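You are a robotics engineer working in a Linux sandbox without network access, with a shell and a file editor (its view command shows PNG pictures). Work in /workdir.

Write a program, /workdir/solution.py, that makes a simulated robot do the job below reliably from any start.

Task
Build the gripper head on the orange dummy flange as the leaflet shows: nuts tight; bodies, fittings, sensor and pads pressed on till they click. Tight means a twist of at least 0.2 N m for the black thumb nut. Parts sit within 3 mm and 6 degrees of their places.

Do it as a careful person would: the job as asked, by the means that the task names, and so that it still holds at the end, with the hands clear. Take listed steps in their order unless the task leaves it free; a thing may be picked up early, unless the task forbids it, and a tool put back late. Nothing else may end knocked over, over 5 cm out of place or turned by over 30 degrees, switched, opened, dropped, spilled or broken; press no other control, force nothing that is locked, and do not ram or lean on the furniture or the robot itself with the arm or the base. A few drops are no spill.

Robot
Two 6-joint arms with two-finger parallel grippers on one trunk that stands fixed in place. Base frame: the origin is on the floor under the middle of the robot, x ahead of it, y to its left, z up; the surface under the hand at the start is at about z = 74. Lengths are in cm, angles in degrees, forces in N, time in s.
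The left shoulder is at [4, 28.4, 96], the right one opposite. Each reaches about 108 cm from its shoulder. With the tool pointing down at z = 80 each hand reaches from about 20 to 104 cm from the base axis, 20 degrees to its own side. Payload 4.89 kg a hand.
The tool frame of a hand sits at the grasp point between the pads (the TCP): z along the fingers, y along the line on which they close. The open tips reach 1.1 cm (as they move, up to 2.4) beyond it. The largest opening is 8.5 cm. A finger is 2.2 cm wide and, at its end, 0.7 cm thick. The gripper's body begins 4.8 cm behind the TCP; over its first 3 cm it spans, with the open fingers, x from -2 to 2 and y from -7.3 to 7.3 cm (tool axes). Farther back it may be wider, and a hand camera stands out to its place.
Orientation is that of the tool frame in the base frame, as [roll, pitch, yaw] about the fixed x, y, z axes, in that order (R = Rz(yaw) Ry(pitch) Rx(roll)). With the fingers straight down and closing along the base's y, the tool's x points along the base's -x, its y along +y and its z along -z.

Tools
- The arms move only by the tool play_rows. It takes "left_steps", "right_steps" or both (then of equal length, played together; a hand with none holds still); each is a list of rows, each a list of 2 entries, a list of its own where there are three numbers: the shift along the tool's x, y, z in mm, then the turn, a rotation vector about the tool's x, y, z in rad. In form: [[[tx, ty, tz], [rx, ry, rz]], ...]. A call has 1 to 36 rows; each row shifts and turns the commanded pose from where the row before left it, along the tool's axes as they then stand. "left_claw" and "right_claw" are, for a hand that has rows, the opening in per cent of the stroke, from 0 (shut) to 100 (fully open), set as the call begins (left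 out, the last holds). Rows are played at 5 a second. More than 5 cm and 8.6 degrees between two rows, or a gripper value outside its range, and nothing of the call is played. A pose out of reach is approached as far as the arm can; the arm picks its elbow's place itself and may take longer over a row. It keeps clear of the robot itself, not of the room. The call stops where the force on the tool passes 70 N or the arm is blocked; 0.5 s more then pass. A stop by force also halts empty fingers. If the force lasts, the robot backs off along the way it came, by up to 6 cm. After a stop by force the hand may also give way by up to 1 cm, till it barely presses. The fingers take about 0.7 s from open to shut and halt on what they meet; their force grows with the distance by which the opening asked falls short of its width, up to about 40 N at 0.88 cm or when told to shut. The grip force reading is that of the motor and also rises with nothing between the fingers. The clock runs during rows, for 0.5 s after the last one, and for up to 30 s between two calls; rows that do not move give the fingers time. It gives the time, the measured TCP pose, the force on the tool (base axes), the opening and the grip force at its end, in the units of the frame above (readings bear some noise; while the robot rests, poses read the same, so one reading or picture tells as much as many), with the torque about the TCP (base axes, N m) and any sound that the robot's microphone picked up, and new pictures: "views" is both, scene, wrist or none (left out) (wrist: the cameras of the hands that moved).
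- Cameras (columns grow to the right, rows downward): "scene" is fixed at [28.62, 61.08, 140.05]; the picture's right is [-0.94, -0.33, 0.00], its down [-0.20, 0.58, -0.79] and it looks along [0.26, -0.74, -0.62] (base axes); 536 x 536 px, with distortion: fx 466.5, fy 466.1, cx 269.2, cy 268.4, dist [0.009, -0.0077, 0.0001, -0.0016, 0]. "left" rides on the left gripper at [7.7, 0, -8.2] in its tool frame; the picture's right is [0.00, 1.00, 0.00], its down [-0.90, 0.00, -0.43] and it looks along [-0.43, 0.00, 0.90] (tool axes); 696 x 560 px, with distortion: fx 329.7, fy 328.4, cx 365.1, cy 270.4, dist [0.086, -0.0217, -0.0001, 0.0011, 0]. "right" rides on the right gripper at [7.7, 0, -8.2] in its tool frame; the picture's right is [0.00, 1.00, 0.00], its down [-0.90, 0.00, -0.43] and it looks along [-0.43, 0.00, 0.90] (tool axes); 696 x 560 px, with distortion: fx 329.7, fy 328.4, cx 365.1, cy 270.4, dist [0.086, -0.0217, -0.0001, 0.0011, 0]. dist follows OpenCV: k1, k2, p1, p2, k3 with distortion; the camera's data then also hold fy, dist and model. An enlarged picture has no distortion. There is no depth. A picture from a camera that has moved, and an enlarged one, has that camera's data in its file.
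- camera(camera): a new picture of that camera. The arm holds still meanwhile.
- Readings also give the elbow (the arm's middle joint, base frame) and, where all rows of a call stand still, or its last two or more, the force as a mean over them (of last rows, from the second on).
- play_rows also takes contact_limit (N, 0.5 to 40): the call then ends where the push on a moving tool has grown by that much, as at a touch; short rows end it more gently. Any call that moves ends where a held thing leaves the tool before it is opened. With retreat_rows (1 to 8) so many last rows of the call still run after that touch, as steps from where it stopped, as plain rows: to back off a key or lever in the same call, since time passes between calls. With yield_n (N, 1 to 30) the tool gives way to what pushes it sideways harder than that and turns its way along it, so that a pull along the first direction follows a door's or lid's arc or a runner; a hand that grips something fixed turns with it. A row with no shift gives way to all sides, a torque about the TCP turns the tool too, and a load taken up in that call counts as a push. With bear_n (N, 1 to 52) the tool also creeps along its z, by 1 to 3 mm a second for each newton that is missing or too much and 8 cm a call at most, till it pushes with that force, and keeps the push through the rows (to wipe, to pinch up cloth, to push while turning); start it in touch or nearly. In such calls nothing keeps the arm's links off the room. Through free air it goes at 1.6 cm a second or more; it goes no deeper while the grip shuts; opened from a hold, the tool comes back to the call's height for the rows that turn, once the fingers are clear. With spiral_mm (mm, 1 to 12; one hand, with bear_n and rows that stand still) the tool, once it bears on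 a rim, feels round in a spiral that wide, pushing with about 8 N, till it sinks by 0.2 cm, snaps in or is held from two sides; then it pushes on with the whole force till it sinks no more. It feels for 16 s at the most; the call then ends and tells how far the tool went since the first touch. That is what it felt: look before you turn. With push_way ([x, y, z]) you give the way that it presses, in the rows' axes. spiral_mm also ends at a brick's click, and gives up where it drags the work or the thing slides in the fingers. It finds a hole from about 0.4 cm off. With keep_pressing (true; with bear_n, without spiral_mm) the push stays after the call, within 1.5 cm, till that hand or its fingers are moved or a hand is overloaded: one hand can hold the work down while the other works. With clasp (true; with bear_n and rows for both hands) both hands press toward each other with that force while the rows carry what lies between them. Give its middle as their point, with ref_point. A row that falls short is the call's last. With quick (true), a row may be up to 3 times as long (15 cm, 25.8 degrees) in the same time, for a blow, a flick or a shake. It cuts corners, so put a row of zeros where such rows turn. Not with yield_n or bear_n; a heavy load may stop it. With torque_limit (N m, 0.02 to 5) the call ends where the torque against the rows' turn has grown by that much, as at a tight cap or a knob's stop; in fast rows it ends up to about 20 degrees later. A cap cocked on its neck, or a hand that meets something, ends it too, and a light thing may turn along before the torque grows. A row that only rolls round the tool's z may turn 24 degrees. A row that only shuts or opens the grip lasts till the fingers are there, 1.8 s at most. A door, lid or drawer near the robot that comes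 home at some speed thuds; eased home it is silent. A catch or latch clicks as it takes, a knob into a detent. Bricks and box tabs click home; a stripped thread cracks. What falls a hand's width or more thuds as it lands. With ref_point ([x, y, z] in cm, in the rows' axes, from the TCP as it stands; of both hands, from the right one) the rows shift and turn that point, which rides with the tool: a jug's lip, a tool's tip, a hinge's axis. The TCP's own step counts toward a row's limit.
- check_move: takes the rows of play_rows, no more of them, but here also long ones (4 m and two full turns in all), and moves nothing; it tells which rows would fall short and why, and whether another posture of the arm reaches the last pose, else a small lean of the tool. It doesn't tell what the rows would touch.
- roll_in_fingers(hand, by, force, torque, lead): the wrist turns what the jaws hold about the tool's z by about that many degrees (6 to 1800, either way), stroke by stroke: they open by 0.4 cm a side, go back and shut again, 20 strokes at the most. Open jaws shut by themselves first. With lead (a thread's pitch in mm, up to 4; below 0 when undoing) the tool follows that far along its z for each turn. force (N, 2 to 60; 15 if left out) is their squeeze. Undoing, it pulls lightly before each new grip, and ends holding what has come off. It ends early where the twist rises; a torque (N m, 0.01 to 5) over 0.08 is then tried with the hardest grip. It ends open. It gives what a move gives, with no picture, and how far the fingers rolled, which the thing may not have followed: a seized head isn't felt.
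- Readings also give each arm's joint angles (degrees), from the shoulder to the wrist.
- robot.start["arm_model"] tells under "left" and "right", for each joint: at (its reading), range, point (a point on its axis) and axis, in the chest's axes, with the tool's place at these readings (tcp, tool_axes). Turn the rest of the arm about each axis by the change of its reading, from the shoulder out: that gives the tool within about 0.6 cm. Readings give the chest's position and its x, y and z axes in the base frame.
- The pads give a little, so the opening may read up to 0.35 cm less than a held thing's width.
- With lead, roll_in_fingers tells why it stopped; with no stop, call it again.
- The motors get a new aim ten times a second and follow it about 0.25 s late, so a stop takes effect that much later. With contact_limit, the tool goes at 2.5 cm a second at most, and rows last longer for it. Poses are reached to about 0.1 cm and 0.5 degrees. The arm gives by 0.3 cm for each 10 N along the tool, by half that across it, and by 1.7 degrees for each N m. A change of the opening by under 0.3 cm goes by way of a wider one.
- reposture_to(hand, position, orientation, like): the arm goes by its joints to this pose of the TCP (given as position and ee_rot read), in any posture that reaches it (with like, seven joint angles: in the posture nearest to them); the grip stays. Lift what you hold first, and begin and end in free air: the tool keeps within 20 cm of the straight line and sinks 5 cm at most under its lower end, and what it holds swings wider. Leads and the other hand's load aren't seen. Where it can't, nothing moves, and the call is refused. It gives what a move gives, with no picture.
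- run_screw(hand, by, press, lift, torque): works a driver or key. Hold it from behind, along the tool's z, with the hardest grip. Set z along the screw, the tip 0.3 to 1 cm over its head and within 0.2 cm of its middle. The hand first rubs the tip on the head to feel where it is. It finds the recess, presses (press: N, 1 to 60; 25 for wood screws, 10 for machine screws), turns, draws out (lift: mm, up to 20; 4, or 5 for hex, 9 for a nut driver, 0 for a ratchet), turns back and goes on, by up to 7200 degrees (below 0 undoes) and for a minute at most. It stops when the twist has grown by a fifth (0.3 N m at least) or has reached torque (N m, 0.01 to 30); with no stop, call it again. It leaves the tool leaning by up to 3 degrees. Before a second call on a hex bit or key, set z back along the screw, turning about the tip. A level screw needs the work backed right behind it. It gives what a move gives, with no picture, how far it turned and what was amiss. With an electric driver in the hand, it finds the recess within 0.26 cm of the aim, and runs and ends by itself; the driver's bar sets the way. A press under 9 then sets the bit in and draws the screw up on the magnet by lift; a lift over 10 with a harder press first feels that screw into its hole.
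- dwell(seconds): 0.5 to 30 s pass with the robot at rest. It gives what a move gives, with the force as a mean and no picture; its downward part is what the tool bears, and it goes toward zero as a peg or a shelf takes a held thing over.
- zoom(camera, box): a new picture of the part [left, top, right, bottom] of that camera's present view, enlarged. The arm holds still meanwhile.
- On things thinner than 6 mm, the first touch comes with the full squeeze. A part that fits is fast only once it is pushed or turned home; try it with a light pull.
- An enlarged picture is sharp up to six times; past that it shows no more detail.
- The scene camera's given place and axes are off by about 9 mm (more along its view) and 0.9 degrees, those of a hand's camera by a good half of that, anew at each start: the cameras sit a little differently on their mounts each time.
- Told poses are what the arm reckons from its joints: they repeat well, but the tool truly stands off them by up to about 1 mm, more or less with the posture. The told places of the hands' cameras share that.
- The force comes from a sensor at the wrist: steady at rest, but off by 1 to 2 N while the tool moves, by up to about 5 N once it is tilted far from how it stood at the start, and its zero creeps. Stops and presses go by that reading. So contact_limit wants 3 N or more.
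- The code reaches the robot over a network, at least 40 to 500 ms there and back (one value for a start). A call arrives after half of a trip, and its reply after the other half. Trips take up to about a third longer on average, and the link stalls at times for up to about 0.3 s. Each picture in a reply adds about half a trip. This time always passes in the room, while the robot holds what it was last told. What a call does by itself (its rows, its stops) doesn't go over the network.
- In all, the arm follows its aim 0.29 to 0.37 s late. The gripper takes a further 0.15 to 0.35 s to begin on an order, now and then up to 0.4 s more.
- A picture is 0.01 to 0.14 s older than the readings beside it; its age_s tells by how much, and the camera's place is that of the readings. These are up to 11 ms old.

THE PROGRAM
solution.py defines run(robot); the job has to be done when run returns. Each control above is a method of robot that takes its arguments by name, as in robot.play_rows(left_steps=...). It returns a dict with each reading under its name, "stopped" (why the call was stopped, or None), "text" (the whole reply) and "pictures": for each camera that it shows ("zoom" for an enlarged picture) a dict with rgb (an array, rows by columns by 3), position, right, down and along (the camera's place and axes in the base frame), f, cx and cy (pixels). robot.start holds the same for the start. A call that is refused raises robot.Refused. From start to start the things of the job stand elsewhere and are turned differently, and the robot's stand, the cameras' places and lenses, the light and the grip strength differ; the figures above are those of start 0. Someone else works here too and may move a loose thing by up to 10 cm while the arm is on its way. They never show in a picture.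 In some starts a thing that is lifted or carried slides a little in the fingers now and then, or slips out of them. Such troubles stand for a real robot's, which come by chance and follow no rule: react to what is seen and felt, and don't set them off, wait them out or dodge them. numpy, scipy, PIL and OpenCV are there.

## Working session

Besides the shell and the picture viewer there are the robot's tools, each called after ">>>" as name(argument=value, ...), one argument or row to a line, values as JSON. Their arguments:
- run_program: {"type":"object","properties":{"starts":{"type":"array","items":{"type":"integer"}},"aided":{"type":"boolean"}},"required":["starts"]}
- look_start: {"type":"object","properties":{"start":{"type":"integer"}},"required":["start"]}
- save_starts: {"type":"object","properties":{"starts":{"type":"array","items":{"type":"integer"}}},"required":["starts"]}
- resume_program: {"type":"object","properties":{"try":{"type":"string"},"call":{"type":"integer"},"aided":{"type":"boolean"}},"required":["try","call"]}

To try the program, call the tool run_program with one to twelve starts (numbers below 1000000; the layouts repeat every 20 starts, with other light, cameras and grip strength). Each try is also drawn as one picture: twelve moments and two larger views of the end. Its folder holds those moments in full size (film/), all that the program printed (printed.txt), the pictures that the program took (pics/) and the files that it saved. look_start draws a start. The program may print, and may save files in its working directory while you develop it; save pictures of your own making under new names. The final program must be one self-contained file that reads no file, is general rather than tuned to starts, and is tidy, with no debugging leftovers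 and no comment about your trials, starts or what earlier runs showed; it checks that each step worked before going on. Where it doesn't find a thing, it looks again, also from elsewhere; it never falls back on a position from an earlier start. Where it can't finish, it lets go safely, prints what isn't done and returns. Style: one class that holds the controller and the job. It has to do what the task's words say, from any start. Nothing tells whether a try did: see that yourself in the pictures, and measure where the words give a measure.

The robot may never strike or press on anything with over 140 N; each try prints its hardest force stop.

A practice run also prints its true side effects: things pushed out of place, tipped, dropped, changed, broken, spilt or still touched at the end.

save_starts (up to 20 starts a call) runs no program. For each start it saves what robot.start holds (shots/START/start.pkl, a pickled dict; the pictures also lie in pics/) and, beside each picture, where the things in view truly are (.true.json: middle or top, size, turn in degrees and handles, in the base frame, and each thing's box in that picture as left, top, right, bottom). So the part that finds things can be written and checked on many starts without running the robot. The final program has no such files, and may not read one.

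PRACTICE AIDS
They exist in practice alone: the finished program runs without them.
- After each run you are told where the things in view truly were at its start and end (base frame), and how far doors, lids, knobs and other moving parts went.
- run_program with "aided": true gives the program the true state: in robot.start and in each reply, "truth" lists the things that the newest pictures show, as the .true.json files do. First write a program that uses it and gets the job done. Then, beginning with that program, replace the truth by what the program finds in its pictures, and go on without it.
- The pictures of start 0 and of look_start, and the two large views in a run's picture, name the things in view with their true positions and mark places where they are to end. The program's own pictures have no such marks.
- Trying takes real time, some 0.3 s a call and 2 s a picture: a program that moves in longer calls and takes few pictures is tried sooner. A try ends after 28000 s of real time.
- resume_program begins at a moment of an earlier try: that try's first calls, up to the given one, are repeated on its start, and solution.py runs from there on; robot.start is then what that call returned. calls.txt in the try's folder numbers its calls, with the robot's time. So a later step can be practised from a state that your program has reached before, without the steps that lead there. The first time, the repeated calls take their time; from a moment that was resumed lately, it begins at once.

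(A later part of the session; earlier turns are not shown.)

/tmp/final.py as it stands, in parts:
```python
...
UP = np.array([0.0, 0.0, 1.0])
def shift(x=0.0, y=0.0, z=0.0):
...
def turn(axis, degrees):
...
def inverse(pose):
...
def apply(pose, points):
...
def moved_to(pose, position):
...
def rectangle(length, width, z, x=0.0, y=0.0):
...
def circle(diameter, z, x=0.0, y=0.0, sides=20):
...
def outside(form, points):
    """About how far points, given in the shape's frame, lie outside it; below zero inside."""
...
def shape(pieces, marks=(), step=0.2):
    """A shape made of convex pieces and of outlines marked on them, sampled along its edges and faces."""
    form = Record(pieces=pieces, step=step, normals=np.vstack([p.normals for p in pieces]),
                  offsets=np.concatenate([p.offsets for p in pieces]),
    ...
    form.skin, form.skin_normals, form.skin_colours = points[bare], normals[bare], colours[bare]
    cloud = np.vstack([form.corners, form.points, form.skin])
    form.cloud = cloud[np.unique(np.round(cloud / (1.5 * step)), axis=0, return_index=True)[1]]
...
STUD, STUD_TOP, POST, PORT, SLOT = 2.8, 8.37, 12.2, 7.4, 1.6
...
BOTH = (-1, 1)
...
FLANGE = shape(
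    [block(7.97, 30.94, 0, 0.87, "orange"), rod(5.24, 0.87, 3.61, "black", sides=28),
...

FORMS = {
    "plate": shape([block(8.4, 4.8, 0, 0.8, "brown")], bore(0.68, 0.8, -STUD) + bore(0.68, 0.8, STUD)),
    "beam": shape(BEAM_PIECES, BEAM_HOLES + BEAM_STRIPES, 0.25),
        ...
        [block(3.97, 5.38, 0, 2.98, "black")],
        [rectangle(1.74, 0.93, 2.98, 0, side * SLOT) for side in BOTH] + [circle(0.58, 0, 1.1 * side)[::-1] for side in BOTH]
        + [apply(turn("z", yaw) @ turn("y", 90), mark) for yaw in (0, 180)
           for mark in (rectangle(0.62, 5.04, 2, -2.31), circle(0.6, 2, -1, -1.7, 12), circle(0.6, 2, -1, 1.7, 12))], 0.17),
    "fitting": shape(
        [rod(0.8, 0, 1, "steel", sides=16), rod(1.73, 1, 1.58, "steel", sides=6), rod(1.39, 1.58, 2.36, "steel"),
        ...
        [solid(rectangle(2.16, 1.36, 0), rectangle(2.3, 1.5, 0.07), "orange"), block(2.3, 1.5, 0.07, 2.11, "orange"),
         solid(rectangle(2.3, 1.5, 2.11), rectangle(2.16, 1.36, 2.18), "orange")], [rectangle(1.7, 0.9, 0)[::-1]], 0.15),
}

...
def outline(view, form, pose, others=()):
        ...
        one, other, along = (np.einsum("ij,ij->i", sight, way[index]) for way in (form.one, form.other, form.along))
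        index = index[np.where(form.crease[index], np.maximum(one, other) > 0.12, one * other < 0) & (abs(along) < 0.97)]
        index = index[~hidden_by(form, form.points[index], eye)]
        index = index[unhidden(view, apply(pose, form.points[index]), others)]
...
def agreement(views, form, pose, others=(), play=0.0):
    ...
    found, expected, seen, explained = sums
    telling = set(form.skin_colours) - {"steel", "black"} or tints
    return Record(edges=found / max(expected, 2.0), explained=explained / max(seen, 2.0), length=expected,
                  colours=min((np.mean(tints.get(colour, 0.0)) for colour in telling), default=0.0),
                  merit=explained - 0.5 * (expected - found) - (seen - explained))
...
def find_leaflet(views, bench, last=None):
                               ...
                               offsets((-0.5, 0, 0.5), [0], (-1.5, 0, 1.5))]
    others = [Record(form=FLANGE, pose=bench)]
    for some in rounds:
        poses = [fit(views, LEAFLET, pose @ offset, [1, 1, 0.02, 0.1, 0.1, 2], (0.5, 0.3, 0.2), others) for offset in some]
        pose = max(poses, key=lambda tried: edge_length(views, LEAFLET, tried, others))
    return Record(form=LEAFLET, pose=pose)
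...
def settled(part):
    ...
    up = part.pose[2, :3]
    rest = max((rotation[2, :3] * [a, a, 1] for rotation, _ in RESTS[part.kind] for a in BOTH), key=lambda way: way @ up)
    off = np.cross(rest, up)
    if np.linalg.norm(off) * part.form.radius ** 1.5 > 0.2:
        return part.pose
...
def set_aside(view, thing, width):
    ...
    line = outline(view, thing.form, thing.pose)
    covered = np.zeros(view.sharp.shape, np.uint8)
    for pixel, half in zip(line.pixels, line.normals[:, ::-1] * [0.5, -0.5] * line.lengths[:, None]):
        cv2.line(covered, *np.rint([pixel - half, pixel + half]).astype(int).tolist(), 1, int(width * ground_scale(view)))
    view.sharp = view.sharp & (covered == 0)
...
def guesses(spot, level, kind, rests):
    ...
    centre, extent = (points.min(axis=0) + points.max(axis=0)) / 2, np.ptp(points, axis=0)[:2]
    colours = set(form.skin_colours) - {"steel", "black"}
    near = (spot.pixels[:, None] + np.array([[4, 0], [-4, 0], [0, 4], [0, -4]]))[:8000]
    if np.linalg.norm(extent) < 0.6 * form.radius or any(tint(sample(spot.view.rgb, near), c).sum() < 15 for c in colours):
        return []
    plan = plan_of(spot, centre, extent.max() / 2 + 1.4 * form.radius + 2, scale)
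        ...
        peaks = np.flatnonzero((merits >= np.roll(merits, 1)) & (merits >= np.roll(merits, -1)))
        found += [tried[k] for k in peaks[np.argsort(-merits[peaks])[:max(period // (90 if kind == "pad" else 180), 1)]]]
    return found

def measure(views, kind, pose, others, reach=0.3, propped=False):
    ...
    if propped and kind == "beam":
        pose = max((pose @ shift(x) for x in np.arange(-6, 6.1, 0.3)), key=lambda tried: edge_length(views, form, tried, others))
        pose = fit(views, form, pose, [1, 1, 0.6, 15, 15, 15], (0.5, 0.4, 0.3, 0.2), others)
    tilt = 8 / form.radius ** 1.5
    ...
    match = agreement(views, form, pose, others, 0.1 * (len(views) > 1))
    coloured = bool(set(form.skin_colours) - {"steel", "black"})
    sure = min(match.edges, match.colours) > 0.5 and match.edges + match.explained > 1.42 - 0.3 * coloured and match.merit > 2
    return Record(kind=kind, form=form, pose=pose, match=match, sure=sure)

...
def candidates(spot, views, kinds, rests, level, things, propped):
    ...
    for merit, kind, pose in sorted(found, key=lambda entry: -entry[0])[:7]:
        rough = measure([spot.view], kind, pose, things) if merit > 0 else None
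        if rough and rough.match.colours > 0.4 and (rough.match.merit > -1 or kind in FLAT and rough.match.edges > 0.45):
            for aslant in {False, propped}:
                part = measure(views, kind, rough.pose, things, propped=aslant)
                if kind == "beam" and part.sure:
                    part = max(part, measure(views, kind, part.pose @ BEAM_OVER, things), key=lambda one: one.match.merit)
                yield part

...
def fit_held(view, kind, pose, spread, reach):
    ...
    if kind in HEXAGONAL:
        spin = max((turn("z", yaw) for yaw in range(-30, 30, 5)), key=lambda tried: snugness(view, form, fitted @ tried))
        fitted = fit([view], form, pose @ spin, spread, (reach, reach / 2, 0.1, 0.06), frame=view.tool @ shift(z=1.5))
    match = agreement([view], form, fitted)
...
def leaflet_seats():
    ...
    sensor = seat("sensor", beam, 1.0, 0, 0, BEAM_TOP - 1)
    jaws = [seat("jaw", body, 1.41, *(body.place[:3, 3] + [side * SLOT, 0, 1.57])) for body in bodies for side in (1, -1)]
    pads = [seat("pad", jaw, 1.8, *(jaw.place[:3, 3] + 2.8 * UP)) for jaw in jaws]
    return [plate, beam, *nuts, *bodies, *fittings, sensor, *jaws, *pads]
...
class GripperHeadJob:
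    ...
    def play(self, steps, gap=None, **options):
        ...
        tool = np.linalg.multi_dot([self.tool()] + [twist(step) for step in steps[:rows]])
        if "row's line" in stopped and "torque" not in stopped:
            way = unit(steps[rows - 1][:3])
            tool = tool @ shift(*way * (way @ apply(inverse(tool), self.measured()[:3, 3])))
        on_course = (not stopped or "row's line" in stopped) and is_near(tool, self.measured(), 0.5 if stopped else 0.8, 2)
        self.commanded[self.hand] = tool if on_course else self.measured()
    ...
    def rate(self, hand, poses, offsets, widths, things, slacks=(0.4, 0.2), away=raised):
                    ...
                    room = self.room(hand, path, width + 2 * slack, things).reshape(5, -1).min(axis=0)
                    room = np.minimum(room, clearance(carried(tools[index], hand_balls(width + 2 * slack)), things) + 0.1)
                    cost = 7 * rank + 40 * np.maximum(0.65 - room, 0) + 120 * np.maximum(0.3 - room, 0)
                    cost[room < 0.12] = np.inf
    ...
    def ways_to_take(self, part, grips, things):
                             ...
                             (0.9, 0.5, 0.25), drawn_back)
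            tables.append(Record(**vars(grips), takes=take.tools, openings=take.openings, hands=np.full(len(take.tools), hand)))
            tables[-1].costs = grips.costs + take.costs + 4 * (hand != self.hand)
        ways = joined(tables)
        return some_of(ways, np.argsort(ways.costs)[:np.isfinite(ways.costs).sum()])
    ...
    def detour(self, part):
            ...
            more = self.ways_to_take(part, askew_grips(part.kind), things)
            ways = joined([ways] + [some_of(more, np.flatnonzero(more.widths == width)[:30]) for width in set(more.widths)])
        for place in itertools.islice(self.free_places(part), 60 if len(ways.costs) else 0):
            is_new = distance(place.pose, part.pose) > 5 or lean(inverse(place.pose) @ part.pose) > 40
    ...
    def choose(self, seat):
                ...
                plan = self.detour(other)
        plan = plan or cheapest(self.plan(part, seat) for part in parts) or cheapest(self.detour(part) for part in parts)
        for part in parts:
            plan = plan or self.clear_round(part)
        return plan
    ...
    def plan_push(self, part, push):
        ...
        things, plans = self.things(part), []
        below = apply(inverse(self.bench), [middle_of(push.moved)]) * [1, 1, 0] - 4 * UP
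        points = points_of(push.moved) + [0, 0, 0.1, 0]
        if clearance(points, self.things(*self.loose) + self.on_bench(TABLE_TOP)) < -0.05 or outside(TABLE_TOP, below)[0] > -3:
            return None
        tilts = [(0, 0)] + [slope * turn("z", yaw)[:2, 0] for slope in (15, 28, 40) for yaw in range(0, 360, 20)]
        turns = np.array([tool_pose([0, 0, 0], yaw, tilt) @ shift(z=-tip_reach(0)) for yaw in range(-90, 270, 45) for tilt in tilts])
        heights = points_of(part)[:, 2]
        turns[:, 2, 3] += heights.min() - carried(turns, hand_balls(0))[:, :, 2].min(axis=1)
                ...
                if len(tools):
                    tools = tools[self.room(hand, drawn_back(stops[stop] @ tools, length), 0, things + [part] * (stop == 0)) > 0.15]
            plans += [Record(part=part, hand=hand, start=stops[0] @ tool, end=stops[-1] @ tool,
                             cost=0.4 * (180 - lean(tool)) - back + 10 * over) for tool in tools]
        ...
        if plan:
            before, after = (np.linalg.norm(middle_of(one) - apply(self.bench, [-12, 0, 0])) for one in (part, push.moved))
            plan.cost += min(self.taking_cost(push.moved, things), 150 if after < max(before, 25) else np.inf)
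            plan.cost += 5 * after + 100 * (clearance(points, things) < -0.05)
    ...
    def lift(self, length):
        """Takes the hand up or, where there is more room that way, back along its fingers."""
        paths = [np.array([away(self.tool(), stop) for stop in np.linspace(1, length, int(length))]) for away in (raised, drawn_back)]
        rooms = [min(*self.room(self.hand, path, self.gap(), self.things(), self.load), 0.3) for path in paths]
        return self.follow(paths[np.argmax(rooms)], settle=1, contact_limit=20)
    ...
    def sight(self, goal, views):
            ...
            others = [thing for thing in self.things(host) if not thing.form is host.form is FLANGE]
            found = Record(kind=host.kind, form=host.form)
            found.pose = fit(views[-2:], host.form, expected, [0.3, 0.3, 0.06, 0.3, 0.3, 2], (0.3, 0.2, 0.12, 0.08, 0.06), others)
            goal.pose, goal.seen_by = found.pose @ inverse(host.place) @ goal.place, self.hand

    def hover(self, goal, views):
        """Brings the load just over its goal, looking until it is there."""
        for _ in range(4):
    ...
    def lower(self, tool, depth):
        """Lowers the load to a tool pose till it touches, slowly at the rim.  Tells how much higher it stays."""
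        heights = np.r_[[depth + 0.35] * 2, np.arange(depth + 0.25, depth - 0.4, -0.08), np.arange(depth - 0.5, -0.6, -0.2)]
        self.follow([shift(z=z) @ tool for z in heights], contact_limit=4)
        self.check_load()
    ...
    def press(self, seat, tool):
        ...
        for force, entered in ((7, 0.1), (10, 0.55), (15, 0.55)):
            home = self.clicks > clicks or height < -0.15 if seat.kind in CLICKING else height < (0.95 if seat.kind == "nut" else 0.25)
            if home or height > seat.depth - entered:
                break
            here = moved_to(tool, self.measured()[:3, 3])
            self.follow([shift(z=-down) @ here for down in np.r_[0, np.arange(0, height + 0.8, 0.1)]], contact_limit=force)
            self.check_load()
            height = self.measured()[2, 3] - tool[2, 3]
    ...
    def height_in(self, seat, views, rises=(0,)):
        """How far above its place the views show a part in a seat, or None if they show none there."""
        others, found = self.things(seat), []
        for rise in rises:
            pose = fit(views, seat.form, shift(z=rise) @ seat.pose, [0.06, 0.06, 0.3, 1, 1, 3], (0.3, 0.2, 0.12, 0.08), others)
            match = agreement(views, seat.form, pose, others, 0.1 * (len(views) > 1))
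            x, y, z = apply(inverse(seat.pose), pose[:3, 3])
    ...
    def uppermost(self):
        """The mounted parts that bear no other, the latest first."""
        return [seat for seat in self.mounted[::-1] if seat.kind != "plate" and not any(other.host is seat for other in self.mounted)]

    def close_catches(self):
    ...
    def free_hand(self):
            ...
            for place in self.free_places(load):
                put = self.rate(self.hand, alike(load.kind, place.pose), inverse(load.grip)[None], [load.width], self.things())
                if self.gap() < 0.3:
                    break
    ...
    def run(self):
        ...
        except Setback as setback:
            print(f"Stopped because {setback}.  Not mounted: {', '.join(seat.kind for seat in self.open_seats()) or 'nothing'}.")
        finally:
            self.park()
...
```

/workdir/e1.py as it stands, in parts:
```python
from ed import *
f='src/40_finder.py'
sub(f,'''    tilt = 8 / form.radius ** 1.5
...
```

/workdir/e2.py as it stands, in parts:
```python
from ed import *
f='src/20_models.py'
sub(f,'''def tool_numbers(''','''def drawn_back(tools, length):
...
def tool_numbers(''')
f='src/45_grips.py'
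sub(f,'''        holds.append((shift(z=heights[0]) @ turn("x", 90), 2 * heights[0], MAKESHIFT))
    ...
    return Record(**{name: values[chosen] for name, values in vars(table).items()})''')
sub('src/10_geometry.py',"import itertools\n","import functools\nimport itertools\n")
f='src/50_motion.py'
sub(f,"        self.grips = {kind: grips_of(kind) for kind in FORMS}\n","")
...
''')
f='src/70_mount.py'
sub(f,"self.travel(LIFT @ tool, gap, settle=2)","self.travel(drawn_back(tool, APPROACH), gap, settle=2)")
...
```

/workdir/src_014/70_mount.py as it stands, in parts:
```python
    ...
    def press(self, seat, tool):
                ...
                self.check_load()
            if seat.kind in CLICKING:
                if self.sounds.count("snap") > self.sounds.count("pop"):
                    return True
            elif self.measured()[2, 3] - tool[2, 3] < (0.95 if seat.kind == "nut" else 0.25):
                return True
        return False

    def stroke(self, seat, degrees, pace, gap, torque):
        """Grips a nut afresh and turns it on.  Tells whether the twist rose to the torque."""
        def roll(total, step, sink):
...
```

```bash
cd /workdir && rm -rf src_019 && cp -r src src_019 && python - <<'E'
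from ed import sub as S
def sub(f,a,b): S('src/'+f+'.py',a,b)
sub('10_geometry','Record(pieces=pieces, step=step, normals','Record(pieces=pieces, normals')
f='20_models'
sub(f,'''        [rectangle(1.74, 0.93, 2.98, 0, side * SLOT) for side in BOTH] + [circle(0.58, 0, 1.1 * side)[::-1] for side in BOTH]
        + [apply(turn("z", yaw) @ turn("y", 90), mark) for yaw in (0, 180)
           for mark in (rectangle(0.62, 5.04, 2, -2.31), circle(0.6, 2, -1, -1.7, 12), circle(0.6, 2, -1, 1.7, 12))], 0.17),
''','''        [rectangle(1.74, 0.93, 2.98, 0, side * SLOT) for side in BOTH]
        + [circle(0.58, 0, 1.1 * side)[::-1] for side in BOTH]
        + [apply(turn("z", yaw) @ turn("y", 90), mark) for yaw in (0, 180) for mark in BODY_SIDE_MARKS], 0.17),
''')
sub(f,'''
FORMS = {''','''BODY_SIDE_MARKS = [rectangle(0.62, 5.04, 2, -2.31), circle(0.6, 2, -1, -1.7, 12), circle(0.6, 2, -1, 1.7, 12)]

FORMS = {''')
sub(f,'''"orange")], [rectangle(1.7, 0.9, 0)[::-1]], 0.15),''','''"orange")],
        [rectangle(1.7, 0.9, 0)[::-1]], 0.15),''')
f='30_vision'
sub(f,'''        index = index[np.where(form.crease[index], np.maximum(one, other) > 0.12, one * other < 0) & (abs(along) < 0.97)]
''','''        facing = np.where(form.crease[index], np.maximum(one, other) > 0.12, one * other < 0)
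        index = index[facing & (abs(along) < 0.97)]
''')
sub(f,'''    others = [Record(form=FLANGE, pose=bench)]
    for some in rounds:
        poses = [fit(views, LEAFLET, pose @ offset, [1, 1, 0.02, 0.1, 0.1, 2], (0.5, 0.3, 0.2), others) for offset in some]
''','''    others, spread = [Record(form=FLANGE, pose=bench)], [1, 1, 0.02, 0.1, 0.1, 2]
    for some in rounds:
        poses = [fit(views, LEAFLET, pose @ offset, spread, (0.5, 0.3, 0.2), others) for offset in some]
''')
f='40_finder'
sub(f,'''    rest = max((rotation[2, :3] * [a, a, 1] for rotation, _ in RESTS[part.kind] for a in BOTH), key=lambda way: way @ up)
    off = np.cross(rest, up)
''','''    ups = [rotation[2, :3] * [side, side, 1] for rotation, _ in RESTS[part.kind] for side in BOTH]
    off = np.cross(max(ups, key=lambda way: way @ up), up)
''')
sub(f,'''    covered = np.zeros(view.sharp.shape, np.uint8)
''','''    covered, thickness = np.zeros(view.sharp.shape, np.uint8), int(width * ground_scale(view))
''')
sub(f,'1, int(width * ground_scale(view)))','1, thickness)')
sub(f,'''    colours = set(form.skin_colours) - {"steel", "black"}
    near = (spot.pixels[:, None] + np.array([[4, 0], [-4, 0], [0, 4], [0, -4]]))[:8000]
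    if np.linalg.norm(extent) < 0.6 * form.radius or any(tint(sample(spot.view.rgb, near), c).sum() < 15 for c in colours):
''','''    near = sample(spot.view.rgb, (spot.pixels[:, None] + np.array([[4, 0], [-4, 0], [0, 4], [0, -4]]))[:8000])
    if np.linalg.norm(extent) < 0.6 * form.radius or any(tint(near, colour).sum() < 15 for colour in form.hues):
''')
sub('10_geometry','''    cloud = np.vstack([form.corners''','''    form.hues = set(form.skin_colours) - {"steel", "black"}
    cloud = np.vstack([form.corners''')
sub('30_vision','''    telling = set(form.skin_colours) - {"steel", "black"} or tints
''','')
sub('30_vision','for colour in telling)','for colour in form.hues or tints)')
sub(f,'''        found += [tried[k] for k in peaks[np.argsort(-merits[peaks])[:max(period // (90 if kind == "pad" else 180), 1)]]]
''','''        count = max(period // (90 if kind == "pad" else 180), 1)
        found += [tried[k] for k in peaks[np.argsort(-merits[peaks])[:count]]]
''')
sub(f,'''        pose = max((pose @ shift(x) for x in np.arange(-6, 6.1, 0.3)), key=lambda tried: edge_length(views, form, tried, others))
''','''        slid = [pose @ shift(x) for x in np.arange(-6, 6.1, 0.3)]
        pose = max(slid, key=lambda tried: edge_length(views, form, tried, others))
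''')
sub(f,'''    coloured = bool(set(form.skin_colours) - {"steel", "black"})
    sure = min(match.edges, match.colours) > 0.5 and match.edges + match.explained > 1.42 - 0.3 * coloured and match.merit > 2
''','''    enough = 1.12 if form.hues else 1.42
    sure = min(match.edges, match.colours) > 0.5 and match.edges + match.explained > enough and match.merit > 2
''')
sub(f,'''        rough = measure([spot.view], kind, pose, things) if merit > 0 else None
        if rough and rough.match.colours > 0.4 and (rough.match.merit > -1 or kind in FLAT and rough.match.edges > 0.45):
''','''        if merit <= 0:
            break
        rough = measure([spot.view], kind, pose, things)
        if rough.match.colours > 0.4 and (rough.match.merit > -1 or kind in FLAT and rough.match.edges > 0.45):
''')
sub(f,'''                    part = max(part, measure(views, kind, part.pose @ BEAM_OVER, things), key=lambda one: one.match.merit)
''','''                    over = measure(views, kind, part.pose @ BEAM_OVER, things)
                    part = max(part, over, key=lambda one: one.match.merit)
''')
sub('42_held','''        spin = max((turn("z", yaw) for yaw in range(-30, 30, 5)), key=lambda tried: snugness(view, form, fitted @ tried))
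''','''        spins = [turn("z", yaw) for yaw in range(-30, 30, 5)]
        spin = max(spins, key=lambda tried: snugness(view, form, fitted @ tried))
''')
sub('45_grips','''1.57])) for body in bodies for side in (1, -1)]''','''1.57]))
            for body in bodies for side in (1, -1)]''')
sub('50_motion','''        rows = int(re.search(r"row (\\d+)", stopped)[1]) if "row's line" in stopped else len(steps)
''','''        at_limit = "row's line" in stopped
        rows = int(re.search(r"row (\\d+)", stopped)[1]) if at_limit else len(steps)
''')
sub('50_motion','''        if "row's line" in stopped and "torque" not in stopped:''','''        if at_limit and "torque" not in stopped:''')
sub('50_motion','''(not stopped or "row's line" in stopped) and''','''(at_limit or not stopped) and''')
f='60_job'
sub(f,'''                    room = np.minimum(room, clearance(carried(tools[index], hand_balls(width + 2 * slack)), things) + 0.1)
''','''                    opened = carried(tools[index], hand_balls(width + 2 * slack))
                    room = np.minimum(room, clearance(opened, things) + 0.1)
''')
sub(f,'''            tables.append(Record(**vars(grips), takes=take.tools, openings=take.openings, hands=np.full(len(take.tools), hand)))
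            tables[-1].costs = grips.costs + take.costs + 4 * (hand != self.hand)
''','''            table = Record(**vars(grips), takes=take.tools, openings=take.openings)
            table.hands = np.full(len(take.tools), hand)
            table.costs = grips.costs + take.costs + 4 * (hand != self.hand)
            tables.append(table)
''')
sub(f,'''            ways = joined([ways] + [some_of(more, np.flatnonzero(more.widths == width)[:30]) for width in set(more.widths)])
''','''            bests = [some_of(more, np.flatnonzero(more.widths == width)[:30]) for width in set(more.widths)]
            ways = joined([ways, *bests])
''')
sub(f,'''        plan = plan or cheapest(self.plan(part, seat) for part in parts) or cheapest(self.detour(part) for part in parts)
''','''        plan = plan or cheapest(self.plan(part, seat) for part in parts)
        plan = plan or cheapest(self.detour(part) for part in parts)
''')
sub(f,'''        below = apply(inverse(self.bench), [middle_of(push.moved)]) * [1, 1, 0] - 4 * UP
        points = points_of(push.moved) + [0, 0, 0.1, 0]
        if clearance(points, self.things(*self.loose) + self.on_bench(TABLE_TOP)) < -0.05 or outside(TABLE_TOP, below)[0] > -3:
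''','''        from_edge = -outside(TABLE_TOP, apply(inverse(self.bench), [middle_of(push.moved)]) * [1, 1, 0] - 4 * UP)[0]
        points = points_of(push.moved) + [0, 0, 0.1, 0]
        if from_edge < 3 or clearance(points, self.things(*self.loose) + self.on_bench(TABLE_TOP)) < -0.05:
''')
sub(f,'''        turns = np.array([tool_pose([0, 0, 0], yaw, tilt) @ shift(z=-tip_reach(0)) for yaw in range(-90, 270, 45) for tilt in tilts])
''','''        turns = np.array([tool_pose([0, 0, 0], yaw, tilt) for yaw in range(-90, 270, 45) for tilt in tilts])
        turns = drawn_back(turns, tip_reach(0))
''')
sub(f,'''                    tools = tools[self.room(hand, drawn_back(stops[stop] @ tools, length), 0, things + [part] * (stop == 0)) > 0.15]
''','''                    placed = drawn_back(stops[stop] @ tools, length)
                    tools = tools[self.room(hand, placed, 0, things + [part] * (stop == 0)) > 0.15]
''')
sub(f,'''            before, after = (np.linalg.norm(middle_of(one) - apply(self.bench, [-12, 0, 0])) for one in (part, push.moved))
''','''            handy = apply(self.bench, [-12, 0, 0])
            before, after = (np.linalg.norm(middle_of(one) - handy) for one in (part, push.moved))
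''')
f='70_mount'
sub(f,'''        paths = [np.array([away(self.tool(), stop) for stop in np.linspace(1, length, int(length))]) for away in (raised, drawn_back)]
''','''        stops = np.linspace(1, length, int(length))
        paths = [np.array([away(self.tool(), stop) for stop in stops]) for away in (raised, drawn_back)]
''')
sub(f,'''            found = Record(kind=host.kind, form=host.form)
            found.pose = fit(views[-2:], host.form, expected, [0.3, 0.3, 0.06, 0.3, 0.3, 2], (0.3, 0.2, 0.12, 0.08, 0.06), others)
            found.match = agreement([view], host.form, found.pose, others)  #dev
            NOTE("host", view, found, Record(pose=expected))
            goal.pose, goal.seen_by = found.pose @ inverse(host.place) @ goal.place, self.hand
''','''            spread = [0.3, 0.3, 0.06, 0.3, 0.3, 2]
            found = fit(views[-2:], host.form, expected, spread, (0.3, 0.2, 0.12, 0.08, 0.06), others)
            NOTE("host", view, Record(kind=host.kind, form=host.form, pose=found, match=agreement([view], host.form, found, others)), Record(pose=expected))
            goal.pose, goal.seen_by = found @ inverse(host.place) @ goal.place, self.hand
''')
sub(f,'''        heights = np.r_[[depth + 0.35] * 2, np.arange(depth + 0.25, depth - 0.4, -0.08), np.arange(depth - 0.5, -0.6, -0.2)]
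''','''        heights = np.r_[depth + np.r_[0.35, 0.35, np.arange(0.25, -0.4, -0.08)], np.arange(depth - 0.5, -0.6, -0.2)]
''')
sub(f,'''            home = self.clicks > clicks or height < -0.15 if seat.kind in CLICKING else height < (0.95 if seat.kind == "nut" else 0.25)
            if home or height > seat.depth - entered:
                break
            here = moved_to(tool, self.measured()[:3, 3])
            self.follow([shift(z=-down) @ here for down in np.r_[0, np.arange(0, height + 0.8, 0.1)]], contact_limit=force)
''','''            if seat.kind in CLICKING:
                home = self.clicks > clicks or height < -0.15
            else:
                home = height < (0.95 if seat.kind == "nut" else 0.25)
            if home or height > seat.depth - entered:
                break
            here, downs = moved_to(tool, self.measured()[:3, 3]), np.r_[0, np.arange(0, height + 0.8, 0.1)]
            self.follow([shift(z=-down) @ here for down in downs], contact_limit=force)
''')
sub(f,'''        others, found = self.things(seat), []
        for rise in rises:
            pose = fit(views, seat.form, shift(z=rise) @ seat.pose, [0.06, 0.06, 0.3, 1, 1, 3], (0.3, 0.2, 0.12, 0.08), others)
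''','''        others, spread, found = self.things(seat), [0.06, 0.06, 0.3, 1, 1, 3], []
        for rise in rises:
            pose = fit(views, seat.form, shift(z=rise) @ seat.pose, spread, (0.3, 0.2, 0.12, 0.08), others)
''')
sub(f,'''        return [seat for seat in self.mounted[::-1] if seat.kind != "plate" and not any(other.host is seat for other in self.mounted)]
''','''        hosts = [seat.host for seat in self.mounted]
        return [seat for seat in self.mounted[::-1] if seat.kind != "plate" and not is_among(seat, hosts)]
''')
sub(f,'''                put = self.rate(self.hand, alike(load.kind, place.pose), inverse(load.grip)[None], [load.width], self.things())
''','''                poses = alike(load.kind, place.pose)
                put = self.rate(self.hand, poses, inverse(load.grip)[None], [load.width], self.things())
''')
sub(f,'''            print(f"Stopped because {setback}.  Not mounted: {', '.join(seat.kind for seat in self.open_seats()) or 'nothing'}.")
''','''            left = ", ".join(seat.kind for seat in self.open_seats())
            print(f"Stopped because {setback}.  Not mounted: {left or 'nothing'}.")
''')
E
python mkfinal.py /tmp/final.py; awk 'length>120{print FNR": "$0}' /tmp/final.py; python unused.py /tmp/final.py; grep -n "uppermost" /tmp/final.py
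```

```text
unused method __init__
unused def run
fields never read []
undefined []
1955:    def uppermost(self):
1962:        for seat in self.uppermost():
2034:        for seat in self.uppermost():
```

```bash
cd /workdir && python mkfinal.py && rm -rf src_020 && cp -r src src_020 && python -c "
import time;t=time.time();import solution;print('ok',time.time()-t)"; rm -rf __pycache__
```

```text
ok 0.8104844093322754
```

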